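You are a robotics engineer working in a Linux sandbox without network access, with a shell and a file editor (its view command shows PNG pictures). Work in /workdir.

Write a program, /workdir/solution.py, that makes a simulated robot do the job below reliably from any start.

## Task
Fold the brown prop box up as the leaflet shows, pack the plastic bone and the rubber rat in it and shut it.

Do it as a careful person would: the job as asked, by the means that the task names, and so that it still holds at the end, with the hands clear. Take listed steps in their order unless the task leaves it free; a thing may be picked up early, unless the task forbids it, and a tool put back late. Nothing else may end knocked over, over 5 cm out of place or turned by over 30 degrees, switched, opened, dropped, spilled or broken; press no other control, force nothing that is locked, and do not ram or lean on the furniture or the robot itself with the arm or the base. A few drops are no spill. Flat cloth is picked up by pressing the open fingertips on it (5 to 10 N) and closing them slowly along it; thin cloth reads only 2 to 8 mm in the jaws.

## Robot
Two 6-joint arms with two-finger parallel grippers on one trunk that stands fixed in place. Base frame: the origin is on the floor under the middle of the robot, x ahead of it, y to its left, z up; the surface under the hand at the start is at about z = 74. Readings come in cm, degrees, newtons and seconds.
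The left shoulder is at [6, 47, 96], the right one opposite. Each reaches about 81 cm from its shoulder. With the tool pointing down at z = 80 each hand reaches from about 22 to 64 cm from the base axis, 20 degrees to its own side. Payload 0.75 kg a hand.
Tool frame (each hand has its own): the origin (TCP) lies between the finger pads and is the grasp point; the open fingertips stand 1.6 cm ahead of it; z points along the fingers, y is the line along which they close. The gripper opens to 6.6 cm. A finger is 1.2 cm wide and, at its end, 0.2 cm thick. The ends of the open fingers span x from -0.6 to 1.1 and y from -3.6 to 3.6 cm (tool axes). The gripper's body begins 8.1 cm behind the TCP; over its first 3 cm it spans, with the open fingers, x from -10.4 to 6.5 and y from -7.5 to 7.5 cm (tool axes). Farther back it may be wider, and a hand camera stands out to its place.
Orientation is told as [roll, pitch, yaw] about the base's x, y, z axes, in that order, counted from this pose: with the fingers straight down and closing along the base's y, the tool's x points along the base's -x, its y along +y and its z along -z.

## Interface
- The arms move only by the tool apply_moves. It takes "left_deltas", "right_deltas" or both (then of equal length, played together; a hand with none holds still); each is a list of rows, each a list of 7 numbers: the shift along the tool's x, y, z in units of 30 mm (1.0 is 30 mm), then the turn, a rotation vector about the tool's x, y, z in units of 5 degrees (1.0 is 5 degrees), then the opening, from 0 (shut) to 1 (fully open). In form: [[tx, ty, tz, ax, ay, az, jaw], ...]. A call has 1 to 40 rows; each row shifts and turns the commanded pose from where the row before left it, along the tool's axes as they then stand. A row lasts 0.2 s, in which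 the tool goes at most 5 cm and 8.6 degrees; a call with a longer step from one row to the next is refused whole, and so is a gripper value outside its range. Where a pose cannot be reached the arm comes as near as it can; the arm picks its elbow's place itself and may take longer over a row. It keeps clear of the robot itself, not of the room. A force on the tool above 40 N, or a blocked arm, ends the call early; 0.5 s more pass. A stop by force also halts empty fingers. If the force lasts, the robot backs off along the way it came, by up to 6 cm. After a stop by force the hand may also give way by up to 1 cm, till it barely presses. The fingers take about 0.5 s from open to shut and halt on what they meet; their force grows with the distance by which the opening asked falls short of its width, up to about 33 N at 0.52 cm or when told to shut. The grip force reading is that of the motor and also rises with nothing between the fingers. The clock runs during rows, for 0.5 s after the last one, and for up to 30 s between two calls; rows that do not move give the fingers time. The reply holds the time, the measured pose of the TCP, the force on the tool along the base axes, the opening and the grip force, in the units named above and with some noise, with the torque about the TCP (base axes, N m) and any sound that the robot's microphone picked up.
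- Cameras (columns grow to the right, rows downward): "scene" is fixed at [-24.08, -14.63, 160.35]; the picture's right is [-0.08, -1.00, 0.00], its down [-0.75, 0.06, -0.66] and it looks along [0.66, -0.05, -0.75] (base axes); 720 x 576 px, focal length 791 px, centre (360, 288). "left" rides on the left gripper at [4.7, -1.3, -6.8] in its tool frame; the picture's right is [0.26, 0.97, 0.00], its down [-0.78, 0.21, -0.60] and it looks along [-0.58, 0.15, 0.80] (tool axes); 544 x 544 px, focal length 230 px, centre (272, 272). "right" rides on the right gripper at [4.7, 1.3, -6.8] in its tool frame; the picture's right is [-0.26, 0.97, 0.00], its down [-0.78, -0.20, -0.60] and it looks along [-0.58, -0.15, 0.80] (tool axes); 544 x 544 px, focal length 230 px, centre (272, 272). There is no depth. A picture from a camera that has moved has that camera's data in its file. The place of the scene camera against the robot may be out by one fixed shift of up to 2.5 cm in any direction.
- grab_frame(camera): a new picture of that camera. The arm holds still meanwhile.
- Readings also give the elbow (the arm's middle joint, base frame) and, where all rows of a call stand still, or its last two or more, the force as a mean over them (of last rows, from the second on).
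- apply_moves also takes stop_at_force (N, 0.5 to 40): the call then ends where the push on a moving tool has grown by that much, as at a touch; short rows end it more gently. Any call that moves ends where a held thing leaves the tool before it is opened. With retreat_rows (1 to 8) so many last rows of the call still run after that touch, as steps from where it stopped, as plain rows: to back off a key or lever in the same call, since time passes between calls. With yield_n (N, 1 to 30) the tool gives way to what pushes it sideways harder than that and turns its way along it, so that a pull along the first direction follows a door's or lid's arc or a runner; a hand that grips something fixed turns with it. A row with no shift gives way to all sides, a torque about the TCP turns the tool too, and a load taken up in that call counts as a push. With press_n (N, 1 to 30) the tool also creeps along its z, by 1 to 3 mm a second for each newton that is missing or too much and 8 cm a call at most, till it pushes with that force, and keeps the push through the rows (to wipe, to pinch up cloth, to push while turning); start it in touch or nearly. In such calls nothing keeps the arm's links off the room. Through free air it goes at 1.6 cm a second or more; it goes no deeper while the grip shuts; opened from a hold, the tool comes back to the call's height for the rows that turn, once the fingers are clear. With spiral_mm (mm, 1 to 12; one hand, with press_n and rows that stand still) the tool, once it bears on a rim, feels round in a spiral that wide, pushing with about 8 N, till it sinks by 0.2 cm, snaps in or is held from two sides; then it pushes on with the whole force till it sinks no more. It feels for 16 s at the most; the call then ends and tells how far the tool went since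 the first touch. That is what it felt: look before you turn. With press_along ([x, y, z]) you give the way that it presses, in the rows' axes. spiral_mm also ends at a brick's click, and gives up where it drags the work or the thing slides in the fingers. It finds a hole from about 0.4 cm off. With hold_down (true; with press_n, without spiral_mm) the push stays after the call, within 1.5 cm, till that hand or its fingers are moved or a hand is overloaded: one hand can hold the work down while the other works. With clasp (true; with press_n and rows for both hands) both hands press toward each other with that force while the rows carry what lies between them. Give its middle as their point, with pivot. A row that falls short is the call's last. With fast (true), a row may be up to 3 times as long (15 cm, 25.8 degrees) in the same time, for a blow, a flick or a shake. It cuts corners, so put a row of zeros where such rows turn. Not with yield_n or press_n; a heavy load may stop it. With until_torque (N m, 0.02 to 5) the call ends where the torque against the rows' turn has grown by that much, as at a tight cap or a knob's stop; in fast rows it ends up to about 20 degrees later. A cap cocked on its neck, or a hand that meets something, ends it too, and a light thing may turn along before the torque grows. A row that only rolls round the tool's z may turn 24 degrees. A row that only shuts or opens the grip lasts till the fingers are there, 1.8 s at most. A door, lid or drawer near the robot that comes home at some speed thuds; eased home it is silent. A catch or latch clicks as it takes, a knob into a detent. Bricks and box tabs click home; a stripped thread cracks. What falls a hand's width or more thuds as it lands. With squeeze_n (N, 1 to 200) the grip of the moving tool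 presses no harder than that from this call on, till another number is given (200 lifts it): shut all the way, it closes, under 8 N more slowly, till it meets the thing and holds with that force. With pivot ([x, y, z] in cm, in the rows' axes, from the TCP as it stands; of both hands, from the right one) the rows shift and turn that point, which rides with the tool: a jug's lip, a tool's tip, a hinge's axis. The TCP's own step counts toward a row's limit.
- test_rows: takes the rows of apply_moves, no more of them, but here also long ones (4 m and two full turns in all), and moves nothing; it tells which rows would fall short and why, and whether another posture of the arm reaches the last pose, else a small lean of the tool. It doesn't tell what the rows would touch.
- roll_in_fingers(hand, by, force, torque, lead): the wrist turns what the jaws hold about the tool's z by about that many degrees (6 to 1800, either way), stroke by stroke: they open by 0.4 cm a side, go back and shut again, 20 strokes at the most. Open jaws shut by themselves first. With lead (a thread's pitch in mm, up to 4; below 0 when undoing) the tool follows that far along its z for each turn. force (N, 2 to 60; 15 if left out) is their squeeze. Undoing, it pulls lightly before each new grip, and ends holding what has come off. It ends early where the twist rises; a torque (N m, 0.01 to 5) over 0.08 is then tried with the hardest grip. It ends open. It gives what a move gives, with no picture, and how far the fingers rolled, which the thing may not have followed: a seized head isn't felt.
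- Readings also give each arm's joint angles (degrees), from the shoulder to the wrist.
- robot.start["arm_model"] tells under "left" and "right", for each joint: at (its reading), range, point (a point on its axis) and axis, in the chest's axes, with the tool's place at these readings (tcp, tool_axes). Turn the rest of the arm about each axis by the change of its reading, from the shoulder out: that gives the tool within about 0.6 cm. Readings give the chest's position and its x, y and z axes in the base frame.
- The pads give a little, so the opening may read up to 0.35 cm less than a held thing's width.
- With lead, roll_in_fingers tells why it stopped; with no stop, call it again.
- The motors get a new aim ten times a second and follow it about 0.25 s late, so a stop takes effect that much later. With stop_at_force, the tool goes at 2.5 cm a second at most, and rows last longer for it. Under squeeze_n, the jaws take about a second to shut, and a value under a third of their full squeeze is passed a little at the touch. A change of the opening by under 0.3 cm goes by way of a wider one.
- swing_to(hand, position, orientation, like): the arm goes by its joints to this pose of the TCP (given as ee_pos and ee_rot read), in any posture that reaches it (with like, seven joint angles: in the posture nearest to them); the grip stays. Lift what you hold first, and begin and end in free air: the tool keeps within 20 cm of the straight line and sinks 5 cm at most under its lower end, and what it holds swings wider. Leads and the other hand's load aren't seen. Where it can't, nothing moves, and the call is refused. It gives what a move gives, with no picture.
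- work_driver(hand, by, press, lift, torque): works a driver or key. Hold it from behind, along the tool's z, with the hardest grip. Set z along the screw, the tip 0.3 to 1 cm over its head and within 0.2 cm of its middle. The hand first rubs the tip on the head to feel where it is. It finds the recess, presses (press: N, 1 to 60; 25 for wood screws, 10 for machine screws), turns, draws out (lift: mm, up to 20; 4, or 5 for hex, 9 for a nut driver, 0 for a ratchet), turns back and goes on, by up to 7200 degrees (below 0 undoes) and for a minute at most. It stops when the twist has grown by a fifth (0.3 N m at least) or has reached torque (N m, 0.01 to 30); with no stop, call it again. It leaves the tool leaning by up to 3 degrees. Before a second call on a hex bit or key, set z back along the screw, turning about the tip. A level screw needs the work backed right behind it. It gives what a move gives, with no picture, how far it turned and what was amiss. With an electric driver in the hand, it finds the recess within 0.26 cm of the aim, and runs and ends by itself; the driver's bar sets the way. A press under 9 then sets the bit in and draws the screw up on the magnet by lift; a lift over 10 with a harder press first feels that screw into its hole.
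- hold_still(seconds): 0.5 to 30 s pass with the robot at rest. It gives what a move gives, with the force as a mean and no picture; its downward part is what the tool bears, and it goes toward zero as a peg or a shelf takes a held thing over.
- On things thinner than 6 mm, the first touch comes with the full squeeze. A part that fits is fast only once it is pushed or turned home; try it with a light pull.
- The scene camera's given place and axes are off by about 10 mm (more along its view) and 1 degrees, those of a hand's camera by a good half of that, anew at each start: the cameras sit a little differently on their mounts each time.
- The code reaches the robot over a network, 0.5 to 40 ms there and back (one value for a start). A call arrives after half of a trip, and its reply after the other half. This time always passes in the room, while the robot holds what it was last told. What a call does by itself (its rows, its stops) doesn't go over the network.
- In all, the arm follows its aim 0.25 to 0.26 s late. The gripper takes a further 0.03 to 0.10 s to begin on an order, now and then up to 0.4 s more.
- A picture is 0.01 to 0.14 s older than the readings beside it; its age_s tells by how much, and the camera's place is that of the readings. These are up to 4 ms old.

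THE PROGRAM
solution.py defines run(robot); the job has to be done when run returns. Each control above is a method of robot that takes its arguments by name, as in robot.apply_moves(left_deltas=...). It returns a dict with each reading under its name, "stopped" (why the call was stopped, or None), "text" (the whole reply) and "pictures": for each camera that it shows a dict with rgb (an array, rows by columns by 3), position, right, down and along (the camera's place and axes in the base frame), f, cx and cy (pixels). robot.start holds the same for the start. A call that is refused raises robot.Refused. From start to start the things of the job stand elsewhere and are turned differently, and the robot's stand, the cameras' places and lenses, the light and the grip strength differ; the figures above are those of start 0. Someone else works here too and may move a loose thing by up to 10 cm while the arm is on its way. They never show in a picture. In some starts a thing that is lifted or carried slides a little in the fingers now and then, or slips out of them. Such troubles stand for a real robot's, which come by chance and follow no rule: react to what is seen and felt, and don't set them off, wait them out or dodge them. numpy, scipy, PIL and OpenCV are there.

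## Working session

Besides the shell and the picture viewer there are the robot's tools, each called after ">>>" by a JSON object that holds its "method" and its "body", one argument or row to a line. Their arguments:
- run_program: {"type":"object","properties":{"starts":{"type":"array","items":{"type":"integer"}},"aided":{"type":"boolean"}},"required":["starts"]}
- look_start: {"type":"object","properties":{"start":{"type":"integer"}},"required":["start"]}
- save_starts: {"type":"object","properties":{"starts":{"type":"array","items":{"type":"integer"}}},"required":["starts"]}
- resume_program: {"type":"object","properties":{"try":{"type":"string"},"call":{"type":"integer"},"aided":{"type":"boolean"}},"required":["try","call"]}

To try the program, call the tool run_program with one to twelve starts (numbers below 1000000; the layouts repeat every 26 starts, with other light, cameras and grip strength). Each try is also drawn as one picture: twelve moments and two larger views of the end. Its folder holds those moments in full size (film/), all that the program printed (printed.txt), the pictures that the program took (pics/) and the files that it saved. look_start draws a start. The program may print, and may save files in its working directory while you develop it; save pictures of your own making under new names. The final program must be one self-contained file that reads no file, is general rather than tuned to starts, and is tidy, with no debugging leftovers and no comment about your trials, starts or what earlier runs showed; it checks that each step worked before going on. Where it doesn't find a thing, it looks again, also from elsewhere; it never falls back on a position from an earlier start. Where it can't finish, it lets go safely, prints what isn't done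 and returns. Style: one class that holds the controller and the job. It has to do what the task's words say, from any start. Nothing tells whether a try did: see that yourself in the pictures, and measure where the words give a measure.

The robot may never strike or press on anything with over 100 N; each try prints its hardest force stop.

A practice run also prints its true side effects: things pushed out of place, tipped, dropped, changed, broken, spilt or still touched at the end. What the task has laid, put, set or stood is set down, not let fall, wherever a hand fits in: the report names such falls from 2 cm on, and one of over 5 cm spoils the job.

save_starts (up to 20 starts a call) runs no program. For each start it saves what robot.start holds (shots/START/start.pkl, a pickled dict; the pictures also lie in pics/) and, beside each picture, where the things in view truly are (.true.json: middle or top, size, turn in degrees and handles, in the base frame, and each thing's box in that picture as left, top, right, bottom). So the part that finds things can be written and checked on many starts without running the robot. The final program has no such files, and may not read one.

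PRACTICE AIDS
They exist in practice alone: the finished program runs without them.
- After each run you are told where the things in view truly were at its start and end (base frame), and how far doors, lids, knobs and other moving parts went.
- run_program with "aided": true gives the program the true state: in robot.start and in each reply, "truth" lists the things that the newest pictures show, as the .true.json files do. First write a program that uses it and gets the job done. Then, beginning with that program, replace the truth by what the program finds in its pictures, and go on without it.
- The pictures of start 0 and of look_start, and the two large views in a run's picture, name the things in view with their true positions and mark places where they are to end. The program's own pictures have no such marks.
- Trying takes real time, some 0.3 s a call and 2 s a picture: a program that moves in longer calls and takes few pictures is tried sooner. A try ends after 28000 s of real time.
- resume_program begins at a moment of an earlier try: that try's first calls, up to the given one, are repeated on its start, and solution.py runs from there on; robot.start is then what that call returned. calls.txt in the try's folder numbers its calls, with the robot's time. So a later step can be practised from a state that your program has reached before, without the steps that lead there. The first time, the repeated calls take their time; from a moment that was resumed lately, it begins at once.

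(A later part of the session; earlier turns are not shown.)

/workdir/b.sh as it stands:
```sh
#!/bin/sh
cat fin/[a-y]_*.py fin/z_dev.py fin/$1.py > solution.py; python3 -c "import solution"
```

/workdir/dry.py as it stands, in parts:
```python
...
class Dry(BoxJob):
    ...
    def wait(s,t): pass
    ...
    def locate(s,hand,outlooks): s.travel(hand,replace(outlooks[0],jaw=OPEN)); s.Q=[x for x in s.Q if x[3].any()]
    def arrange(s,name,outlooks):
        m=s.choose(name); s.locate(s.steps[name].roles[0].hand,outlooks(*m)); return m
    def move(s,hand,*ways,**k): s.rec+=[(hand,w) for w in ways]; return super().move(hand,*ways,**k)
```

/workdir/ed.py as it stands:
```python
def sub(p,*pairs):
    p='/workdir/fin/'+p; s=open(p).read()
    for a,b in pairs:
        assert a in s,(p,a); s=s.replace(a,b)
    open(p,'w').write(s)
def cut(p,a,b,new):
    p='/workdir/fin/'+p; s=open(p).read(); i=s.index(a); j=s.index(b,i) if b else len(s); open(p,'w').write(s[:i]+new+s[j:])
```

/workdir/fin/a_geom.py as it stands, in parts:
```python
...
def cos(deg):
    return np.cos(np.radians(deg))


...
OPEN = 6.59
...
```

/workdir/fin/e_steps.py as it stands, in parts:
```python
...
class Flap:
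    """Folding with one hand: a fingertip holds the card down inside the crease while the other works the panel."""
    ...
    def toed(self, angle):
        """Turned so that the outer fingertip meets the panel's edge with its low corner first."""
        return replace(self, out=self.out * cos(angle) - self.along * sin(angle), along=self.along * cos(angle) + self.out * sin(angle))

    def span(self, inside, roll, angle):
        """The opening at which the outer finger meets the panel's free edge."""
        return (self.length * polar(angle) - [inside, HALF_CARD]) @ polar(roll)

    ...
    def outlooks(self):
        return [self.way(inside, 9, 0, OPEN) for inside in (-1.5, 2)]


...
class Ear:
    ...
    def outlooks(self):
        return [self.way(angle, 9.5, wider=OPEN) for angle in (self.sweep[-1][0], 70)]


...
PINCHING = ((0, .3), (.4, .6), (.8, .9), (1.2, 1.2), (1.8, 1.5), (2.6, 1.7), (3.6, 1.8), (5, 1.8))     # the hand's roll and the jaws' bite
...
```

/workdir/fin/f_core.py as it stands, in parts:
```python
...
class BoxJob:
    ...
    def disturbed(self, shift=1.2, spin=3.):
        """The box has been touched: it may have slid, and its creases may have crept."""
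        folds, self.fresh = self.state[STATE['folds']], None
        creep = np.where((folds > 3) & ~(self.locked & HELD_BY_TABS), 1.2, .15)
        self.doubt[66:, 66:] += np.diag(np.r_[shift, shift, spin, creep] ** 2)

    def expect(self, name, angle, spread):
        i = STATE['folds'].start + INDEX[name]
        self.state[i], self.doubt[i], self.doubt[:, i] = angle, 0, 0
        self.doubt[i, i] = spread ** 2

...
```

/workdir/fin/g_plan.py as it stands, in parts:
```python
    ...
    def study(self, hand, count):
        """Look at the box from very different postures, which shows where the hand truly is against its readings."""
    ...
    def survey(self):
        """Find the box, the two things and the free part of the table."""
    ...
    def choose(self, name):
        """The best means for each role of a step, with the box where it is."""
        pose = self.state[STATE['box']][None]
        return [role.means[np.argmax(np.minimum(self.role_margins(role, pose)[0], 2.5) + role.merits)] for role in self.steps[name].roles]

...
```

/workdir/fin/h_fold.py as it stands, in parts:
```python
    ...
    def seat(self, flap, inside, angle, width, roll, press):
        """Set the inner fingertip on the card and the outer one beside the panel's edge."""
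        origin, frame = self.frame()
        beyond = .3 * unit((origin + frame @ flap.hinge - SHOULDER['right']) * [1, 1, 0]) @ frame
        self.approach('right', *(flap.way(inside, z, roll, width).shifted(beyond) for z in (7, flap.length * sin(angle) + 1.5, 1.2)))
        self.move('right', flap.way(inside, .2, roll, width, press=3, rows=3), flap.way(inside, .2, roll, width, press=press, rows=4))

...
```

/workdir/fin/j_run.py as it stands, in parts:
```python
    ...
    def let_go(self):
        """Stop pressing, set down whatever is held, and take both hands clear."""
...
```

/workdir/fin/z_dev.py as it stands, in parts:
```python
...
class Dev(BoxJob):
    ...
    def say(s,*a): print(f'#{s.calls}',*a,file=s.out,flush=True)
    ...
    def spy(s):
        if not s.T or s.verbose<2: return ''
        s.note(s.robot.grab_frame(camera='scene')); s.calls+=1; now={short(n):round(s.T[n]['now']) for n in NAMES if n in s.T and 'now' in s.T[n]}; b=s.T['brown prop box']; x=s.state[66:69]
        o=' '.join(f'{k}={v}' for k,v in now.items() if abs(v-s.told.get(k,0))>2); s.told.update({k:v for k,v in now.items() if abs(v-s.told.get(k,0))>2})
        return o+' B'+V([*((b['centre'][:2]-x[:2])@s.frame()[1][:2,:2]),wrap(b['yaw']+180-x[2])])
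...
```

>>> {"method": "resume_program", "body": {
  "try": "065_start7",
  "call": 32,
  "aided": true
}}

```text
start 7: the program ran to its end; ended at 305 s after 143 calls; force stops 1, the hardest at 40 N; side effects: none; picture: runs/067_start7/film.png
truly, at the start (base frame, cm): brown prop box middle [49.1, -19.3, 74.1], turned 168.0 degrees; plastic bone middle [43.5, 10.1, 75.2], turned 59.0 degrees; brown prop box inside top [49.1, -19.5, 74.3], turned 168.0 degrees; rubber rat middle [57.7, 8.7, 75.3], turned 136.0 degrees; brown prop box right back ear middle [36.5, -28.0, 74.1], turned to 0.0 degrees (shut 90.0, open 0.0); brown prop box back wall middle [46.8, -30.2, 74.1], turned to -0.0 degrees (shut 90.0, open 0.0); brown prop box right lid wing middle [35.2, -38.9, 74.1], turned to 0.0 degrees (shut 90.0, open 0.0); brown prop box right side middle [38.7, -17.1, 74.1], turned to 0.0 degrees (shut 90.0, open 0.0); brown prop box lid middle [44.6, -40.6, 74.1], turned to 0.0 degrees (shut 90.0, open 0.0); brown prop box right front ear middle [41.0, -6.1, 74.1], turned to -0.0 degrees (shut 90.0, open 0.0); brown prop box left back ear middle [57.2, -32.3, 74.1], turned to 0.0 degrees (shut 90.0, open 0.0); brown prop box left lid wing middle [54.0, -42.9, 74.1], turned to 0.0 degrees (shut 90.0, open 0.0); brown prop box lid flap middle [42.6, -50.5, 74.1], turned to 0.0 degrees (shut 90.0, open 0.0); brown prop box left side middle [59.5, -21.5, 74.1], turned to 0.0 degrees (shut 90.0, open 0.0); brown prop box inner wall middle [52.5, -3.0, 74.1], turned to 0.0 degrees (shut 90.0, open 0.0); brown prop box front wall middle [51.4, -8.4, 74.1], turned to -0.0 degrees (shut 90.0, open 0.0)
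truly, at the end (base frame, cm): brown prop box middle [35.4, -23.8, 74.1], turned 174.0 degrees; plastic bone middle [43.5, 10.1, 75.2], turned 59.0 degrees; brown prop box inside top [35.4, -24.0, 74.3], turned 174.0 degrees; rubber rat middle [57.7, 8.7, 75.3], turned 136.0 degrees; brown prop box left side middle [45.9, -25.0, 74.2], turned to 2.3 degrees (shut 90.0, open 0.0); brown prop box left back ear middle [44.7, -36.0, 74.3], turned to 0.7 degrees (shut 90.0, open 0.0); brown prop box left front ear middle [47.2, -13.8, 74.3], turned to 0.6 degrees (shut 90.0, open 0.0); brown prop box back wall middle [34.1, -34.9, 74.1], turned to 0.0 degrees (shut 90.0, open 0.0); brown prop box front wall middle [36.6, -12.8, 74.2], turned to 0.7 degrees (shut 90.0, open 0.0); brown prop box wall top middle [36.9, -10.0, 74.2], turned to -0.2 degrees (shut 90.0, open 0.0); brown prop box inner wall middle [37.2, -7.3, 74.2], turned to -0.1 degrees (shut 90.0, open 0.0); brown prop box right side middle [24.8, -22.6, 74.2], turned to 0.2 degrees (shut 90.0, open 0.0); brown prop box left lid wing middle [42.5, -46.8, 74.2], turned to 0.2 degrees (shut 90.0, open 0.0); brown prop box right back ear middle [23.6, -33.7, 74.2], turned to 0.2 degrees (shut 90.0, open 0.0); brown prop box lid middle [33.0, -45.4, 74.1], turned to -0.0 degrees (shut 90.0, open 0.0); brown prop box right front ear middle [26.1, -11.5, 74.2], turned to 0.4 degrees (shut 90.0, open 0.0)
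truly, parts that move: brown prop box right back ear turns from 90 (shut) to 0 (open) degrees: 0 at the start, 0 to 0.3 on the way, 0.2 at the end; brown prop box back wall turns from 90 (shut) to 0 (open) degrees: -0 at the start, -0 to 0.1 on the way, 0 at the end; brown prop box right lid wing turns from 90 (shut) to 0 (open) degrees: 0 at the start, 0 to 0.1 on the way, 0.1 at the end; brown prop box right side turns from 90 (shut) to 0 (open) degrees: 0 at the start, 0 to 0.2 on the way, 0.2 at the end; brown prop box lid turns from 90 (shut) to 0 (open) degrees: 0 at the start, -0.1 to 0 on the way, -0 at the end; brown prop box right front ear turns from 90 (shut) to 0 (open) degrees: -0 at the start, -0 to 0.4 on the way, 0.4 at the end; brown prop box left back ear turns from 90 (shut) to 0 (open) degrees: 0 at the start, 0 to 0.7 on the way, 0.7 at the end; brown prop box left lid wing turns from 90 (shut) to 0 (open) degrees: 0 at the start, 0 to 0.2 on the way, 0.2 at the end
```

```bash
cd /workdir; grep -h EXP runs/067*/log.txt | cut -d' ' -f3-
```

```text
d-0.6 S11 P26 j1 0->0 [a0 w-0.0 r+0.7 g0 e+0.2 B0.3][a6 w-0.2 r+0.6 g9 e+0.1 B0.3] 10[a12 w-0.1 r+0.0 g9 e+0.0 B0.2]
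d-0.6 S11 P26 jNone 0->1 [a0 w-0.1 r+0.4 g0 e+0.1 B0.3][a6 w-0.1 r+0.1 g8 e+0.2 B0.4] 9[a1 w-1.6 r-0.2 g0 e+0.1 B0.3]
d-0.6 S11 P26 j0 1->0 [a1 w-0.0 r+0.6 g0 e-0.1 B0.3][a6 w+0.1 r+0.0 g9 e+0.1 B0.4] 10[a14 w+0.1 r+0.2 g9 e+0.0 B0.3]
d-2.8 S11 P26 j1 0->0 [a0 w-0.1 r+0.8 g0 e+0.3 B0.3][a3 w-0.9 r+0.5 g10 e+0.3 B0.2] 8[a11 w-0.2 r+0.2 g10 e+0.2 B-0.4]
d0 S11 P26 j1 0->0 [a0 w-0.0 r+0.2 g0 e+0.2 B0.3][a6 w-0.1 r+0.2 g9 e+0.1 B0.3] 9[a0 w-1.1 r-0.6 g0 e-0.4 B0.3]
d0 S11 P26 jNone 0->0 [a0 w-0.2 r+0.1 g0 e+0.1 B0.3][a7 w-0.2 r+0.3 g9 e+0.1 B0.3] 9[a12 w-0.1 r+0.2 g9 e+0.1 B0.3]
d0 S11 P26 j0 0->0 [a0 w-0.2 r+0.3 g0 e+0.1 B0.3][a6 w-0.2 r+0.4 g10 e+0.1 B0.3] 9[a0 w-1.6 r-0.5 g1 e-0.5 B0.3]
d-0.6 S7 P18 j1 0->0 [a0 w-0.1 r+0.4 g0 e+0.2 B0.3][a6 w-0.2 r+0.1 g7 e+0.2 B0.4] 10[a12 w-0.2 r-0.0 g7 e+0.2 B0.4]
d-1.2 S11 P26 j1 0->0 [a0 w-0.2 r+0.7 g0 e+0.1 B0.3][a5 w-0.2 r+0.2 g9 e+0.0 B0.2] 9[a12 w-0.2 r+0.1 g9 e-0.1 B0.0] 23[a0 w-1.5 r-0.5 g0 e-0.7 B0.1] 36[a0 w-1.6 r-0.7 g0 e-0.5 B0.1] 48[a0 w-1.5 r-0.7 g0 e-0.4 B0.1]
d-0.6 S11 P26 j0 0->1 [a0 w-0.1 r+0.4 g0 e+0.1 B0.3][a6 w-0.1 r+0.3 g9 e+0.1 B0.4] 9[a12 w-0.1 r-0.0 g9 e-0.1 B0.2] 23[a0 w-2.4 r-1.1 g0 e-0.9 B0.4] 36[a0 w-5.2 r-1.6 g0 e-1.0 B1.0] 49[a0 w-5.4 r-2.3 g22 e-1.0 B0.8]
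d-0.6 S11 P26 j0 1->2 [a1 w-0.0 r+0.5 g0 e+0.1 B0.3][a6 w-0.1 r+0.1 g9 e+0.0 B0.3] 10[a13 w-0.1 r+0.1 g10 e+0.0 B0.3] 24[a2 w-2.6 r-1.2 g0 e-0.9 B0.5] 37[a2 w-5.0 r-1.8 g0 e-1.2 B0.9] 49[a2 w-5.4 r-2.3 g10 e-1.0 B0.8]
```

```bash
cd /workdir; cat > fin/x3.py <<'E'
def probe(s,flap,name,w):
    s.verbose=2; b=s.spy().split('B')[1]; s.verbose=0
    return f" {s.T[name]['now']:.1f}/{s.width('right')-w:+.1f}"
def trial(s,name,dip=-1.2,S=11,press=26,toe=4,P=0,**ch):
    flap=replace(s.choose(name)[0],**ch); s.locate('right',flap.outlooks()); flap=flap.toed(toe)
    angle=s.T[name]['now']
    inside = flap.length * cos(angle) + .85 - OPEN
    level = dip - np.degrees(.22 / flap.span(inside, 0, angle))
    width, way0 = flap.span(inside, level, angle), partial(flap.way, inside, .2)
    way=lambda *a:(lambda w:replace(w,push=w.push-P*flap.out))(way0(*a))
    s.seat(flap, inside, angle, min(OPEN, width + 1), level, press)
    ways=[way(level + roll, width, width - bite, press) for roll, bite in PINCHING]
    s.move('right', way0(level, width, width, press, 3), *ways, squeeze_n=S); o=probe(s,flap,name,width)
    for t in (4,0,0,7,0):
        if t: s.move('right',way(t,width,width-2.3,press))
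        else: s.wait(2)
        o+=' |'*bool(t)+probe(s,flap,name,width)
        if s.T[name]['now']<angle+1.5: break
    s.move('right',way0(7,width,press=15),way0(7,OPEN,press=15,rows=4),way0(3,OPEN,press=5,rows=3),flap.way(inside,1.2,3,OPEN,rows=3),flap.way(inside,7,0,OPEN),learn=False)
    s.disturbed(); s.locate('right',flap.outlooks()); s.expect(name,s.T[name]['now'],1)
    s.say('EXP',f'{name[0]} d{dip} S{S} P{press},{P} toe{toe} sl{flap.slant} c{flap.corner} al{flap.along[1]:.0f} {angle:.1f}:',o)
def run(robot):
    s=Dev(robot); s.survey(); s.items={}; s.study('right',7)
    for name,ks in (('left side',(dict(),dict(S=7),dict(S=17,P=6),dict(slant=3),dict(slant=22),dict(toe=12),dict(corner=1),dict(dip=-3.2))),('right side',(dict(),dict(corner=-1),dict(S=7)))):
        for k in ks:
            try: s.arrange(name,Flap.outlooks); trial(s,name,**k)
            except Stuck as e: s.say('EXP',k,e); s.let_go()
E
./b.sh x3
```

```text
(no output)
```

>>> {"method": "run_program", "body": {
  "starts": [7,23],
  "aided": true
}}

```text
start 7: the program ran to its end; ended at 416 s after 250 calls; force stops 10, the hardest at 44 N; side effects: none; picture: runs/068_start7/film.png
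truly, at the start (base frame, cm): brown prop box middle [49.1, -19.3, 74.1], turned 168.0 degrees; plastic bone middle [43.5, 10.1, 75.2], turned 59.0 degrees; brown prop box inside top [49.1, -19.5, 74.3], turned 168.0 degrees; rubber rat middle [57.7, 8.7, 75.3], turned 136.0 degrees; brown prop box right back ear middle [36.5, -28.0, 74.1], turned to 0.0 degrees (shut 90.0, open 0.0); brown prop box back wall middle [46.8, -30.2, 74.1], turned to -0.0 degrees (shut 90.0, open 0.0); brown prop box right lid wing middle [35.2, -38.9, 74.1], turned to 0.0 degrees (shut 90.0, open 0.0); brown prop box right side middle [38.7, -17.1, 74.1], turned to 0.0 degrees (shut 90.0, open 0.0); brown prop box lid middle [44.6, -40.6, 74.1], turned to 0.0 degrees (shut 90.0, open 0.0); brown prop box right front ear middle [41.0, -6.1, 74.1], turned to -0.0 degrees (shut 90.0, open 0.0); brown prop box left back ear middle [57.2, -32.3, 74.1], turned to 0.0 degrees (shut 90.0, open 0.0); brown prop box left lid wing middle [54.0, -42.9, 74.1], turned to 0.0 degrees (shut 90.0, open 0.0); brown prop box lid flap middle [42.6, -50.5, 74.1], turned to 0.0 degrees (shut 90.0, open 0.0); brown prop box left side middle [59.5, -21.5, 74.1], turned to 0.0 degrees (shut 90.0, open 0.0); brown prop box inner wall middle [52.5, -3.0, 74.1], turned to 0.0 degrees (shut 90.0, open 0.0); brown prop box front wall middle [51.4, -8.4, 74.1], turned to -0.0 degrees (shut 90.0, open 0.0)
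truly, at the end (base frame, cm): brown prop box middle [44.1, -23.9, 74.1], turned 178.0 degrees; plastic bone middle [43.5, 10.1, 75.2], turned 59.0 degrees; brown prop box inside top [44.1, -24.1, 74.3], turned 178.0 degrees; rubber rat middle [57.7, 8.7, 75.3], turned 136.0 degrees; brown prop box right side middle [33.5, -23.6, 74.2], turned to 0.2 degrees (shut 90.0, open 0.0); brown prop box right back ear middle [33.2, -34.7, 74.2], turned to 0.9 degrees (shut 90.0, open 0.0); brown prop box right front ear middle [33.8, -12.4, 74.2], turned to 0.4 degrees (shut 90.0, open 0.0); brown prop box back wall middle [43.8, -35.0, 74.1], turned to 0.0 degrees (shut 90.0, open 0.0); brown prop box front wall middle [44.4, -12.8, 74.2], turned to 0.1 degrees (shut 90.0, open 0.0); brown prop box wall top middle [44.5, -10.0, 74.2], turned to -0.0 degrees (shut 90.0, open 0.0); brown prop box inner wall middle [44.6, -7.2, 74.2], turned to -0.0 degrees (shut 90.0, open 0.0); brown prop box right lid wing middle [33.9, -45.7, 74.2], turned to 0.1 degrees (shut 90.0, open 0.0); brown prop box left side middle [54.7, -24.2, 74.2], turned to 0.3 degrees (shut 90.0, open 0.0); brown prop box lid middle [43.5, -45.6, 74.1], turned to -0.0 degrees (shut 90.0, open 0.0); brown prop box left back ear middle [54.4, -35.3, 74.2], turned to 0.4 degrees (shut 90.0, open 0.0); brown prop box left front ear middle [55.0, -13.0, 74.2], turned to 0.3 degrees (shut 90.0, open 0.0)
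truly, parts that move: brown prop box right back ear turns from 90 (shut) to 0 (open) degrees: 0 at the start, 0 to 1 on the way, 0.9 at the end; brown prop box back wall turns from 90 (shut) to 0 (open) degrees: -0 at the start, -0 to 0.2 on the way, 0 at the end; brown prop box right lid wing turns from 90 (shut) to 0 (open) degrees: 0 at the start, 0 to 0.1 on the way, 0.1 at the end; brown prop box right side turns from 90 (shut) to 0 (open) degrees: 0 at the start, 0 to 10.3 on the way, 0.2 at the end; brown prop box lid turns from 90 (shut) to 0 (open) degrees: 0 at the start, -0.2 to 0 on the way, -0 at the end; brown prop box right front ear turns from 90 (shut) to 0 (open) degrees: -0 at the start, -0 to 0.4 on the way, 0.4 at the end; brown prop box left back ear turns from 90 (shut) to 0 (open) degrees: 0 at the start, 0 to 0.6 on the way, 0.4 at the end; brown prop box left lid wing turns from 90 (shut) to 0 (open) degrees: 0 at the start, 0 to 0.1 on the way, 0.1 at the end

start 23: the program ran to its end; ended at 423 s after 253 calls; force stops 8, the hardest at 47 N; side effects: none; picture: runs/068_start23/film.png
truly, at the start (base frame, cm): brown prop box middle [48.2, -10.2, 74.1], turned 178.0 degrees; plastic bone middle [47.1, 19.0, 75.2], turned -141.0 degrees; brown prop box inside top [48.2, -10.4, 74.3], turned 178.0 degrees; rubber rat middle [69.1, 20.7, 75.3], turned 20.0 degrees; brown prop box right side middle [37.6, -9.8, 74.1], turned to 0.0 degrees (shut 90.0, open 0.0); brown prop box right back ear middle [37.1, -20.8, 74.1], turned to 0.0 degrees (shut 90.0, open 0.0); brown prop box right front ear middle [38.1, 1.5, 74.1], turned to -0.0 degrees (shut 90.0, open 0.0); brown prop box back wall middle [47.7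, -21.3, 74.1], turned to -0.0 degrees (shut 90.0, open 0.0); brown prop box right lid wing middle [37.6, -31.8, 74.1], turned to 0.0 degrees (shut 90.0, open 0.0); brown prop box front wall middle [48.6, 0.9, 74.1], turned to -0.0 degrees (shut 90.0, open 0.0); brown prop box lid middle [47.2, -31.9, 74.1], turned to 0.0 degrees (shut 90.0, open 0.0); brown prop box wall top middle [48.8, 3.7, 74.1], turned to -0.0 degrees (shut 90.0, open 0.0); brown prop box inner wall middle [48.9, 6.4, 74.1], turned to 0.0 degrees (shut 90.0, open 0.0); brown prop box left side middle [58.8, -10.7, 74.1], turned to 0.0 degrees (shut 90.0, open 0.0); brown prop box left back ear middle [58.3, -21.7, 74.1], turned to 0.0 degrees (shut 90.0, open 0.0); brown prop box left front ear middle [59.2, 0.5, 74.1], turned to -0.0 degrees (shut 90.0, open 0.0)
truly, at the end (base frame, cm): brown prop box middle [44.8, -24.0, 74.1], turned -180.0 degrees; plastic bone middle [47.1, 19.0, 75.2], turned -141.0 degrees; brown prop box inside top [44.8, -24.2, 74.3], turned -180.0 degrees; rubber rat middle [69.1, 20.7, 75.3], turned 20.0 degrees; brown prop box right side middle [34.2, -24.1, 74.2], turned to 0.1 degrees (shut 90.0, open 0.0); brown prop box right back ear middle [34.3, -35.1, 74.2], turned to 0.3 degrees (shut 90.0, open 0.0); brown prop box right front ear middle [34.2, -12.8, 74.2], turned to 0.2 degrees (shut 90.0, open 0.0); brown prop box back wall middle [44.9, -35.2, 74.2], turned to 0.0 degrees (shut 90.0, open 0.0); brown prop box front wall middle [44.8, -12.9, 74.2], turned to 0.0 degrees (shut 90.0, open 0.0); brown prop box wall top middle [44.8, -10.1, 74.2], turned to -0.0 degrees (shut 90.0, open 0.0); brown prop box inner wall middle [44.8, -7.4, 74.2], turned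 to -0.0 degrees (shut 90.0, open 0.0); brown prop box left side middle [55.5, -24.0, 74.2], turned to 0.2 degrees (shut 90.0, open 0.0); brown prop box right lid wing middle [35.3, -46.1, 74.2], turned to 0.1 degrees (shut 90.0, open 0.0); brown prop box left back ear middle [55.5, -35.1, 74.2], turned to 0.5 degrees (shut 90.0, open 0.0); brown prop box lid middle [44.9, -45.8, 74.2], turned to -0.0 degrees (shut 90.0, open 0.0); brown prop box left front ear middle [55.4, -12.8, 74.2], turned to 0.2 degrees (shut 90.0, open 0.0)
truly, parts that move: brown prop box right side turns from 90 (shut) to 0 (open) degrees: 0 at the start, 0 to 10.3 on the way, 0.1 at the end; brown prop box right back ear turns from 90 (shut) to 0 (open) degrees: 0 at the start, 0 to 0.4 on the way, 0.3 at the end; brown prop box right front ear turns from 90 (shut) to 0 (open) degrees: -0 at the start, -0 to 0.3 on the way, 0.2 at the end; brown prop box back wall turns from 90 (shut) to 0 (open) degrees: -0 at the start, -0 to 0.2 on the way, 0 at the end; brown prop box right lid wing turns from 90 (shut) to 0 (open) degrees: 0 at the start, 0 to 0.1 on the way, 0.1 at the end; brown prop box front wall turns from 90 (shut) to 0 (open) degrees: -0 at the start, -0 to 0.3 on the way, 0 at the end; brown prop box lid turns from 90 (shut) to 0 (open) degrees: 0 at the start, -0.1 to 0 on the way, -0 at the end; brown prop box wall top turns from 90 (shut) to 0 (open) degrees: -0 at the start, -0.1 to -0 on the way, -0 at the end
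```

```bash
cd /workdir; grep -h EXP runs/068*/log.txt | cut -d' ' -f3-
```

```text
l d-1.2 S11 P26,0 toe4 sl10 c-1 al-1 0.3:  5.2/-0.5 | 7.7/-0.5 7.7/-0.5 7.7/-0.5 | 10.6/-0.5 10.8/-0.5
l d-1.2 S7 P26,0 toe4 sl10 c-1 al-1 0.1:  5.1/-0.2 | 7.7/-0.2 7.7/-0.2 7.7/-0.2 | 11.0/-0.2 11.0/-0.2
l d-1.2 S17 P26,6 toe4 sl10 c-1 al-1 0.1:  3.9/-1.2 | 6.2/-1.3 6.2/-1.3 6.2/-1.3 | 9.0/-1.3 9.1/-1.3
l d-1.2 S11 P26,0 toe4 sl3 c-1 al-1 0.0:  4.9/-0.4 | 7.5/-0.4 7.5/-0.4 7.5/-0.4 | 10.4/-0.5 10.4/-0.5
l d-1.2 S11 P26,0 toe4 sl22 c-1 al-1 0.1:  5.1/-0.3 | 7.9/-0.3 7.9/-0.3 7.9/-0.3 | 11.1/-0.4 11.0/-0.4
l d-1.2 S11 P26,0 toe12 sl10 c-1 al-1 0.2:  5.5/-0.3 | 8.1/-0.4 8.1/-0.4 8.1/-0.4 | 10.8/-0.4 10.8/-0.4
l d-1.2 S11 P26,0 toe4 sl10 c1 al-1 0.1:  5.3/-0.4 | 8.1/-0.4 8.1/-0.4 8.1/-0.4 | 11.2/-0.5 11.2/-0.5
l d-3.2 S11 P26,0 toe4 sl10 c-1 al-1 0.1:  3.3/-1.3 | 7.3/-1.3 7.4/-1.3 7.4/-1.3 | 10.0/-1.3 10.0/-1.3
r d-1.2 S11 P26,0 toe4 sl10 c1 al-1 0.4:  4.8/-0.8 | 0.1/-2.3
r d-1.2 S11 P26,0 toe4 sl10 c-1 al-1 0.0:  4.6/-0.7 | 7.0/-0.7 0.5/-0.7
r d-1.2 S7 P26,0 toe4 sl10 c1 al-1 0.5:  4.6/-0.6 | 7.3/-0.6 7.3/-0.6 7.3/-0.6 | 10.2/-0.6 10.3/-0.6
l d-1.2 S11 P26,0 toe4 sl10 c-1 al-1 0.3:  5.0/-0.2 | 7.7/-0.2 7.7/-0.2 7.7/-0.2 | 10.9/-0.2 10.8/-0.2
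l d-1.2 S7 P26,0 toe4 sl10 c-1 al-1 0.1:  5.4/-0.2 | 8.0/-0.2 8.0/-0.2 7.9/-0.2 | 10.8/-0.2 10.8/-0.2
l d-1.2 S17 P26,6 toe4 sl10 c-1 al-1 0.1:  3.4/-0.9 | 6.0/-0.9 6.0/-0.9 6.0/-0.9 | 9.0/-0.9 9.0/-0.9
l d-1.2 S11 P26,0 toe4 sl3 c-1 al-1 0.4:  5.5/-0.3 | 7.7/-0.3 7.7/-0.3 7.7/-0.3 | 11.2/-0.3 11.5/-0.3
l d-1.2 S11 P26,0 toe4 sl22 c-1 al-1 0.1:  4.7/-0.3 | 7.3/-0.3 7.3/-0.3 7.3/-0.3 | 10.5/-0.4 10.5/-0.4
l d-1.2 S11 P26,0 toe12 sl10 c-1 al-1 0.1:  5.1/-0.3 | 7.4/-0.3 7.5/-0.3 7.5/-0.3 | 10.6/-0.3 10.6/-0.3
l d-1.2 S11 P26,0 toe4 sl10 c1 al-1 0.1:  5.0/-0.1 | 7.9/-0.1 7.9/-0.1 7.8/-0.1 | 11.2/-0.1 11.3/-0.1
l d-3.2 S11 P26,0 toe4 sl10 c-1 al-1 0.1:  2.8/-1.1 | 6.9/-1.1 6.9/-1.1 6.9/-1.1 | 9.4/-1.1 9.4/-1.1
r d-1.2 S11 P26,0 toe4 sl10 c1 al-1 0.4:  0.1/-1.0 | 0.2/-2.2
r d-1.2 S11 P26,0 toe4 sl10 c-1 al-1 0.3:  4.8/-0.8 | 7.3/-0.8 7.3/-0.8 7.3/-0.8 | 10.3/-0.9 10.3/-0.9
r d-1.2 S7 P26,0 toe4 sl10 c1 al-1 0.3:  0.3/-0.0 | 7.0/-1.1 7.0/-1.1 7.0/-1.1 | 10.1/-1.1 10.2/-1.1
```

```bash
cd /workdir; python3 - <<'E'
from ed import *
sub('x3.py',("level = dip - np.degrees(.22 / flap.span(inside, 0, angle))","level = dip - np.degrees(.22 / flap.span(inside, 0, angle))+.85*angle*(angle>1)"),
("""    for t in (4,0,0,7,0):
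        if t: s.move('right',way(t,width,width-2.3,press))
        else: s.wait(2)
        o+=' |'*bool(t)+probe(s,flap,name,width)
        if s.T[name]['now']<angle+1.5: break
""","""    for t in np.array([7,9,11,13,15,17])+.85*angle:
        s.move('right',way(t,width,width-2.3,press))
        o+=probe(s,flap,name,width)
        if s.T[name]['now']<angle+5 or s.T[name]['now']>angle+17.5: break
"""),
("""    for name,ks in (('left side',(dict(),dict(S=7),dict(S=17,P=6),dict(slant=3),dict(slant=22),dict(toe=12),dict(corner=1),dict(dip=-3.2))),('right side',(dict(),dict(corner=-1),dict(S=7)))):
""","""    K=(dict(S=5),dict(S=7),dict(),dict(P=-6),dict(P=6),dict(slant=3),dict(toe=12),dict(corner=1),dict(dip=-2.5),dict(S=16,P=6,dip=-2))
    n=os.getcwd().split('start')[1]
    for name,ks in (('left side',K[:6] if n=='7' else K[2:3]+K[6:] if n=='23' else K[:3]),('right side',K[:3]*(n=='33'))):
"""))
E
./b.sh x3
```

```text
(no output)
```

>>> {"method": "run_program", "body": {
  "starts": [7,23,33],
  "aided": true
}}

```text
start 7: the program ran to its end; ended at 211 s after 127 calls; force stops 0; side effects: none; picture: runs/069_start7/film.png
truly, at the start (base frame, cm): brown prop box middle [49.1, -19.3, 74.1], turned 168.0 degrees; plastic bone middle [43.5, 10.1, 75.2], turned 59.0 degrees; brown prop box inside top [49.1, -19.5, 74.3], turned 168.0 degrees; rubber rat middle [57.7, 8.7, 75.3], turned 136.0 degrees; brown prop box right back ear middle [36.5, -28.0, 74.1], turned to 0.0 degrees (shut 90.0, open 0.0); brown prop box back wall middle [46.8, -30.2, 74.1], turned to -0.0 degrees (shut 90.0, open 0.0); brown prop box right lid wing middle [35.2, -38.9, 74.1], turned to 0.0 degrees (shut 90.0, open 0.0); brown prop box right side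 middle [38.7, -17.1, 74.1], turned to 0.0 degrees (shut 90.0, open 0.0); brown prop box lid middle [44.6, -40.6, 74.1], turned to 0.0 degrees (shut 90.0, open 0.0); brown prop box right front ear middle [41.0, -6.1, 74.1], turned to -0.0 degrees (shut 90.0, open 0.0); brown prop box left back ear middle [57.2, -32.3, 74.1], turned to 0.0 degrees (shut 90.0, open 0.0); brown prop box left lid wing middle [54.0, -42.9, 74.1], turned to 0.0 degrees (shut 90.0, open 0.0); brown prop box lid flap middle [42.6, -50.5, 74.1], turned to 0.0 degrees (shut 90.0, open 0.0); brown prop box left side middle [59.5, -21.5, 74.1], turned to 0.0 degrees (shut 90.0, open 0.0); brown prop box inner wall middle [52.5, -3.0, 74.1], turned to 0.0 degrees (shut 90.0, open 0.0); brown prop box front wall middle [51.4, -8.4, 74.1], turned to -0.0 degrees (shut 90.0, open 0.0)
truly, at the end (base frame, cm): brown prop box middle [37.7, -24.0, 74.1], turned 173.0 degrees; plastic bone middle [43.5, 10.1, 75.2], turned 59.0 degrees; brown prop box inside top [37.6, -24.1, 74.3], turned 173.0 degrees; rubber rat middle [57.7, 8.7, 75.3], turned 136.0 degrees; brown prop box left side middle [48.2, -25.3, 74.6], turned to 10.6 degrees (shut 90.0, open 0.0); brown prop box left back ear middle [46.8, -36.2, 74.6], turned to 0.4 degrees (shut 90.0, open 0.0); brown prop box back wall middle [36.3, -35.0, 74.2], turned to 0.0 degrees (shut 90.0, open 0.0); brown prop box left front ear middle [49.5, -14.1, 74.6], turned to 0.0 degrees (shut 90.0, open 0.0); brown prop box front wall middle [39.0, -12.9, 74.2], turned to 0.2 degrees (shut 90.0, open 0.0); brown prop box right side middle [27.1, -22.7, 74.2], turned to 0.2 degrees (shut 90.0, open 0.0); brown prop box wall top middle [39.4, -10.2, 74.2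], turned to -0.0 degrees (shut 90.0, open 0.0); brown prop box right back ear middle [25.8, -33.7, 74.2], turned to 0.2 degrees (shut 90.0, open 0.0); brown prop box inner wall middle [39.7, -7.4, 74.2], turned to -0.0 degrees (shut 90.0, open 0.0); brown prop box left lid wing middle [44.5, -47.0, 74.2], turned to 0.1 degrees (shut 90.0, open 0.0); brown prop box lid middle [35.0, -45.5, 74.2], turned to -0.0 degrees (shut 90.0, open 0.0); brown prop box right front ear middle [28.5, -11.5, 74.2], turned to 0.2 degrees (shut 90.0, open 0.0)
truly, parts that move: brown prop box right back ear turns from 90 (shut) to 0 (open) degrees: 0 at the start, 0 to 0.2 on the way, 0.2 at the end; brown prop box back wall turns from 90 (shut) to 0 (open) degrees: -0 at the start, -0 to 0.2 on the way, 0 at the end; brown prop box right lid wing turns from 90 (shut) to 0 (open) degrees: 0 at the start, 0 to 0.1 on the way, 0.1 at the end; brown prop box right side turns from 90 (shut) to 0 (open) degrees: 0 at the start, 0 to 0.3 on the way, 0.2 at the end; brown prop box lid turns from 90 (shut) to 0 (open) degrees: 0 at the start, -0.2 to 0 on the way, -0 at the end; brown prop box right front ear turns from 90 (shut) to 0 (open) degrees: -0 at the start, -0 to 0.2 on the way, 0.2 at the end; brown prop box left back ear turns from 90 (shut) to 0 (open) degrees: 0 at the start, 0 to 0.4 on the way, 0.4 at the end; brown prop box left lid wing turns from 90 (shut) to 0 (open) degrees: 0 at the start, 0 to 0.1 on the way, 0.1 at the end

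start 23: the program ran to its end; ended at 201 s after 116 calls; force stops 0; side effects: none; picture: runs/069_start23/film.png
truly, at the start (base frame, cm): brown prop box middle [48.2, -10.2, 74.1], turned 178.0 degrees; plastic bone middle [47.1, 19.0, 75.2], turned -141.0 degrees; brown prop box inside top [48.2, -10.4, 74.3], turned 178.0 degrees; rubber rat middle [69.1, 20.7, 75.3], turned 20.0 degrees; brown prop box right side middle [37.6, -9.8, 74.1], turned to 0.0 degrees (shut 90.0, open 0.0); brown prop box right back ear middle [37.1, -20.8, 74.1], turned to 0.0 degrees (shut 90.0, open 0.0); brown prop box right front ear middle [38.1, 1.5, 74.1], turned to -0.0 degrees (shut 90.0, open 0.0); brown prop box back wall middle [47.7, -21.3, 74.1], turned to -0.0 degrees (shut 90.0, open 0.0); brown prop box right lid wing middle [37.6, -31.8, 74.1], turned to 0.0 degrees (shut 90.0, open 0.0); brown prop box front wall middle [48.6, 0.9, 74.1], turned to -0.0 degrees (shut 90.0, open 0.0); brown prop box lid middle [47.2, -31.9, 74.1], turned to 0.0 degrees (shut 90.0, open 0.0); brown prop box wall top middle [48.8, 3.7, 74.1], turned to -0.0 degrees (shut 90.0, open 0.0); brown prop box inner wall middle [48.9, 6.4, 74.1], turned to 0.0 degrees (shut 90.0, open 0.0); brown prop box left side middle [58.8, -10.7, 74.1], turned to 0.0 degrees (shut 90.0, open 0.0); brown prop box left back ear middle [58.3, -21.7, 74.1], turned to 0.0 degrees (shut 90.0, open 0.0); brown prop box left front ear middle [59.2, 0.5, 74.1], turned to -0.0 degrees (shut 90.0, open 0.0)
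truly, at the end (base frame, cm): brown prop box middle [34.8, -22.6, 74.1], turned 180.0 degrees; plastic bone middle [47.1, 19.0, 75.2], turned -141.0 degrees; brown prop box inside top [34.8, -22.8, 74.3], turned 180.0 degrees; rubber rat middle [69.1, 20.7, 75.3], turned 20.0 degrees; brown prop box left side middle [45.4, -22.7, 74.3], turned to 2.6 degrees (shut 90.0, open 0.0); brown prop box left back ear middle [45.3, -33.8, 74.3], turned to 0.4 degrees (shut 90.0, open 0.0); brown prop box back wall middle [34.7, -33.8, 74.1], turned to 0.0 degrees (shut 90.0, open 0.0); brown prop box left front ear middle [45.5, -11.5, 74.3], turned to 0.4 degrees (shut 90.0, open 0.0); brown prop box front wall middle [34.9, -11.5, 74.2], turned to 0.4 degrees (shut 90.0, open 0.0); brown prop box wall top middle [34.9, -8.7, 74.2], turned to -0.0 degrees (shut 90.0, open 0.0); brown prop box right side middle [24.2, -22.6, 74.2], turned to 0.2 degrees (shut 90.0, open 0.0); brown prop box inner wall middle [35.0, -6.0, 74.2], turned to -0.0 degrees (shut 90.0, open 0.0); brown prop box right back ear middle [24.1, -33.6, 74.2], turned to 0.1 degrees (shut 90.0, open 0.0); brown prop box left lid wing middle [44.3, -44.8, 74.2], turned to 0.2 degrees (shut 90.0, open 0.0); brown prop box right front ear middle [24.3, -11.3, 74.2], turned to 0.0 degrees (shut 90.0, open 0.0); brown prop box lid middle [34.7, -44.4, 74.1], turned to -0.0 degrees (shut 90.0, open 0.0)
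truly, parts that move: brown prop box right side turns from 90 (shut) to 0 (open) degrees: 0 at the start, 0 to 0.2 on the way, 0.2 at the end; brown prop box right back ear turns from 90 (shut) to 0 (open) degrees: 0 at the start, 0 to 0.1 on the way, 0.1 at the end; brown prop box right front ear turns from 90 (shut) to 0 (open) degrees: -0 at the start, -0 to -0 on the way, 0 at the end; brown prop box back wall turns from 90 (shut) to 0 (open) degrees: -0 at the start, -0 to 0.1 on the way, 0 at the end; brown prop box right lid wing turns from 90 (shut) to 0 (open) degrees: 0 at the start, 0 to 0.2 on the way, 0.2 at the end; brown prop box front wall turns from 90 (shut) to 0 (open) degrees: -0 at the start, -0 to 0.4 on the way, 0.4 at the end; brown prop box lid turns from 90 (shut) to 0 (open) degrees: 0 at the start, -0.1 to 0 on the way, -0 at the end; brown prop box wall top turns from 90 (shut) to 0 (open) degrees: -0 at the start, -0 to -0 on the way, -0 at the end

start 33: the program ran to its end; ended at 239 s after 152 calls; force stops 10, the hardest at 46 N; side effects: none; picture: runs/069_start33/film.png
truly, at the start (base frame, cm): brown prop box middle [49.1, -19.3, 74.1], turned 168.0 degrees; plastic bone middle [43.5, 10.1, 75.2], turned 59.0 degrees; brown prop box inside top [49.1, -19.5, 74.3], turned 168.0 degrees; rubber rat middle [57.7, 8.7, 75.3], turned 136.0 degrees; brown prop box right side middle [38.7, -17.1, 74.1], turned to 0.0 degrees (shut 90.0, open 0.0); brown prop box right back ear middle [36.5, -28.0, 74.1], turned to 0.0 degrees (shut 90.0, open 0.0); brown prop box back wall middle [46.8, -30.2, 74.1], turned to -0.0 degrees (shut 90.0, open 0.0); brown prop box right front ear middle [41.0, -6.1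, 74.1], turned to -0.0 degrees (shut 90.0, open 0.0); brown prop box right lid wing middle [35.2, -38.9, 74.1], turned to 0.0 degrees (shut 90.0, open 0.0); brown prop box front wall middle [51.4, -8.4, 74.1], turned to -0.0 degrees (shut 90.0, open 0.0); brown prop box lid middle [44.6, -40.6, 74.1], turned to 0.0 degrees (shut 90.0, open 0.0); brown prop box wall top middle [52.0, -5.7, 74.1], turned to -0.0 degrees (shut 90.0, open 0.0); brown prop box left side middle [59.5, -21.5, 74.1], turned to 0.0 degrees (shut 90.0, open 0.0); brown prop box left back ear middle [57.2, -32.3, 74.1], turned to 0.0 degrees (shut 90.0, open 0.0); brown prop box inner wall middle [52.5, -3.0, 74.1], turned to 0.0 degrees (shut 90.0, open 0.0); brown prop box left front ear middle [61.8, -10.5, 74.1], turned to -0.0 degrees (shut 90.0, open 0.0)
truly, at the end (base frame, cm): brown prop box middle [45.8, -24.5, 74.1], turned 180.0 degrees; plastic bone middle [43.5, 10.1, 75.2], turned 59.0 degrees; brown prop box inside top [45.8, -24.7, 74.3], turned 180.0 degrees; rubber rat middle [57.7, 8.7, 75.3], turned 136.0 degrees; brown prop box right side middle [35.2, -24.4, 74.4], turned to 6.0 degrees (shut 90.0, open 0.0); brown prop box right back ear middle [35.1, -35.5, 74.4], turned to 0.4 degrees (shut 90.0, open 0.0); brown prop box right front ear middle [35.3, -13.2, 74.4], turned to 0.6 degrees (shut 90.0, open 0.0); brown prop box back wall middle [45.7, -35.7, 74.1], turned to 0.0 degrees (shut 90.0, open 0.0); brown prop box front wall middle [45.9, -13.4, 74.2], turned to 0.2 degrees (shut 90.0, open 0.0); brown prop box wall top middle [45.9, -10.6, 74.2], turned to -0.1 degrees (shut 90.0, open 0.0); brown prop box left side middle [56.4, -24.6, 74.5], turned to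 8.0 degrees (shut 90.0, open 0.0); brown prop box inner wall middle [45.9, -7.9, 74.2], turned to -0.0 degrees (shut 90.0, open 0.0); brown prop box right lid wing middle [36.0, -46.5, 74.2], turned to 0.2 degrees (shut 90.0, open 0.0); brown prop box left back ear middle [56.3, -35.7, 74.5], turned to 0.1 degrees (shut 90.0, open 0.0); brown prop box lid middle [45.6, -46.3, 74.1], turned to -0.0 degrees (shut 90.0, open 0.0); brown prop box left front ear middle [56.4, -13.4, 74.5], turned to 0.0 degrees (shut 90.0, open 0.0)
truly, parts that move: brown prop box right side turns from 90 (shut) to 0 (open) degrees: 0 at the start, 0 to 22.1 on the way, 6 at the end; brown prop box right back ear turns from 90 (shut) to 0 (open) degrees: 0 at the start, 0 to 0.4 on the way, 0.4 at the end; brown prop box back wall turns from 90 (shut) to 0 (open) degrees: -0 at the start, -0 to 0.2 on the way, 0 at the end; brown prop box right front ear turns from 90 (shut) to 0 (open) degrees: -0 at the start, -0 to 0.6 on the way, 0.6 at the end; brown prop box right lid wing turns from 90 (shut) to 0 (open) degrees: 0 at the start, 0 to 0.2 on the way, 0.2 at the end; brown prop box front wall turns from 90 (shut) to 0 (open) degrees: -0 at the start, -0 to 0.4 on the way, 0.2 at the end; brown prop box lid turns from 90 (shut) to 0 (open) degrees: 0 at the start, -0.3 to 0 on the way, -0 at the end; brown prop box wall top turns from 90 (shut) to 0 (open) degrees: -0 at the start, -0.1 to -0 on the way, -0.1 at the end
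```

```bash
cd /workdir; for f in runs/069*/log.txt; do grep -h EXP $f | cut -d' ' -f3-; echo; done
```

```text
l d-1.2 S11 P26,0 toe4 sl10 c1 al1 0.1:  4.6/-0.8 9.6/-0.8 11.5/-0.8 13.4/-0.8 0.1/-2.3
l d-1.2 S11 P26,0 toe12 sl10 c-1 al-1 0.2:  5.1/-0.4 10.9/-0.4 12.7/-0.4 0.1/-2.2
l d-1.2 S11 P26,0 toe4 sl10 c1 al-1 0.2:  5.5/-0.4 11.5/-0.4 13.4/-0.4 0.1/-2.2
l d-2.5 S11 P26,0 toe4 sl10 c-1 al-1 0.2:  3.7/-1.2 0.1/-2.4
l d-2 S16 P26,6 toe4 sl10 c-1 al-1 0.0:  2.8/-1.3 8.8/-1.3 10.8/-1.3 12.5/-1.3 14.7/-1.3 16.3/-1.3 18.6/-1.3

l d-1.2 S5 P26,0 toe4 sl10 c-1 al-1 0.3:  5.6/-0.3 11.6/-0.3 13.7/-0.3 15.9/-0.4 18.2/-0.4
l d-1.2 S7 P26,0 toe4 sl10 c-1 al-1 3.4:  8.8/-0.3 15.1/-0.3 17.0/-0.3 19.5/-0.4 21.6/-0.4
l d-1.2 S11 P26,0 toe4 sl10 c-1 al-1 5.6:  11.5/-0.2 17.5/-0.2 19.7/-0.3 22.4/-0.3 24.7/-0.3
r d-1.2 S5 P26,0 toe4 sl10 c1 al-1 0.5:  5.2/-0.6 11.0/-0.6 0.2/-2.4
r d-1.2 S7 P26,0 toe4 sl10 c1 al-1 0.3:  4.8/-0.5 10.9/-0.6 12.9/-0.6 15.4/-0.6 17.2/-0.6 2.5/-2.4
r d-1.2 S11 P26,0 toe4 sl10 c1 al-1 2.9:  9.1/-0.1 15.2/-0.2 17.5/-0.2 20.0/-0.2 22.1/-0.2

l d-1.2 S5 P26,0 toe4 sl10 c-1 al-1 0.3:  5.4/-0.2 11.5/-0.2 13.5/-0.2 0.1/-2.0
l d-1.2 S7 P26,0 toe4 sl10 c-1 al-1 0.3:  5.1/-0.3 11.2/-0.3 13.3/-0.4 15.7/-0.4 0.7/-2.0
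l d-1.2 S11 P26,0 toe4 sl10 c-1 al-1 0.8:  5.7/-0.3 12.2/-0.4 14.5/-0.4 16.7/-0.4 18.9/-0.4
l d-1.2 S11 P26,-6 toe4 sl10 c-1 al-1 4.2:  9.9/-0.0 4.7/-1.1
l d-1.2 S11 P26,6 toe4 sl10 c-1 al-1 4.7:  8.7/-0.2 15.0/-0.2 17.2/-0.2 19.7/-0.3 22.1/-0.3 24.3/-0.3
l d-1.2 S11 P26,0 toe4 sl3 c-1 al-1 8.2:  14.6/-0.1 21.1/-0.2 23.2/-0.2 25.7/-0.2 28.1/-0.2
```

```bash
cd /workdir; grep -n "^def " fin/b_vision.py; awk '/^def fit_edges/,/^def search_box/' fin/b_vision.py | head -120; grep -n "llw=" runs/065_start16/log.txt | sed -n 1,4p | cut -c1-200
```

```text
8:def log_colours(rgb):
13:def table_colour(rgb, where):
51:def prepare(picture, table):
63:def sample(image, pixels, outside=0):
69:def first_hit(eye, rays, axes, origins):
91:def visible_edges(view, folds):
124:def edge_strength(view, edges, offsets):
134:def edge_motion(view, folds, edges, blur):
146:def shortcoming(view, folds, spreads, spot):
159:def silhouette(view, folds, shrink):
178:def likeness(view, folds, small_card):
187:def scan_crease(view, folds, index, mean, spread):
200:def table_grid(view, image, middle, half, step, height=0., outside=0):
208:def search_box(view, folds, shift, spin):
231:def fit_edges(view, folds, prior, start, blurs=(9, 6, 4, 2.8, 2, 1.4, 1.1, 1)):
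258:def fit_box(view, folds, prior):
def fit_edges(view, folds, prior, start, blurs=(9, 6, 4, 2.8, 2, 1.4, 1.1, 1)):
    """Refine the camera's pose against the box and the fold angles, from `start`, as changes to `view` and `folds`.

    Gives the changes, their covariance, the number of outline points matched and their share of all.
    """
    stiffness, change, covariance, hits = np.linalg.inv(prior), start.copy(), prior, np.zeros(0, bool)
    for blur in blurs:
        now, angles = view.moved(change), folds + change[6:]
        edges = visible_edges(now, angles)
        if edges is None:
            return change, prior, 0, 0
        offsets = np.linspace(-1, 1, 41) * max(5, 3 * blur)
        strength = edge_strength(now, edges, offsets)
        peak = (strength[:, 1:-1] > np.maximum(1, strength[:, :-2])) & (strength[:, 1:-1] >= strength[:, 2:])
        merit = peak * np.minimum(strength[:, 1:-1], 3) * np.exp(-(offsets[1:-1] / blur) ** 2 / 8)
        rows, j = np.arange(len(merit)), merit.argmax(1) + 1
        before, at, after = strength[rows, j - 1], strength[rows, j], strength[rows, j + 1]
        miss = offsets[j] + (offsets[1] - offsets[0]) * (before - after) / np.minimum(2 * (before - 2 * at + after), -1e-6)
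        found = merit.max(1) > 0
        jacobian, noise = edge_motion(now, angles, edges, blur)
        weight = found * np.where(edges.free | edges.cut, .3, .08 * (blur < 3)) / noise ** 2 / (1 + (miss / noise) ** 2 / 2) ** 2
        covariance = np.linalg.inv(jacobian.T @ (jacobian * weight[:, None]) + stiffness)
        change = change + covariance @ (jacobian.T @ (weight * np.where(found, miss, 0)) - stiffness @ change)
        hits = (found & (abs(miss) < 2 * noise))[edges.free]
    return change, covariance, hits.sum(), hits.sum() / max(len(hits), 1)


def fit_box(view, folds, prior):
    """Search for the box, scan the doubtful creases and refine; gives what fit_edges gives."""
    spread, start = np.sqrt(np.diag(prior)), np.zeros(len(prior))
    shift = np.hypot(spread[:2].max(), np.radians(spread[3:5].max()) * view.eye[2])
    if shift > .4:
        x, y, yaw = search_box(view, folds, min(3 * shift, 40), min(3 * spread[5] + 3, 75))
        start[:3], start[5] = about(2, -yaw) @ (view.eye - vec(x, y, 0)) - view.eye, -yaw
    doubtful = np.flatnonzero(spread[6:] > 4)
    for _ in range(2 if len(doubtful) else 1):
        for i in doubtful:
            start[6 + i] = scan_crease(view.moved(start), folds + start[6:], i, folds[i], spread[6 + i]) - folds[i]
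        result = fit_edges(view, folds, prior, start)
        start = result[0].copy()
    return result
205:#542   look r ok 84:0.78 83:0.77 (39,-9,9)e(0.0,0.0,-0.3) ls=89~1/90 rs=90~1/90 lfe=90~2/90 rfe=90~2/90 lbe=83~2/84 rbe=84~2/85 fw=87~1/89 wt=92~2/93 iw=87~2/86 llw=1~4/16
207:#549   look r ok 73:0.73 81:0.79 (38,-9,6)e(-0.1,-0.1,-0.6) ls=89~1/90 rs=90~1/90 lfe=90~2/90 rfe=90~2/90 lbe=83~2/84 rbe=84~3/85 fw=87~1/89 wt=92~2/93 iw=87~2/86 llw=2~4/30
209:#555   look r ok 88:0.74 88:0.74 (38,-9,6)e(-0.1,-0.1,-0.3) ls=89~0/90 rs=90~1/90 lfe=90~2/90 rfe=90~2/90 lbe=83~2/84 rbe=84~3/85 fw=87~1/89 wt=91~2/93 iw=87~2/86 llw=0~4/30
211:#561   look r ok 76:0.75 79:0.76 (37,-9,5)e(-0.1,-0.1,-0.2) ls=89~0/90 rs=90~1/90 lfe=90~2/90 rfe=90~2/90 lbe=82~2/84 rbe=84~3/85 fw=87~1/89 wt=91~2/93 iw=87~2/86 llw=1~4/30
```

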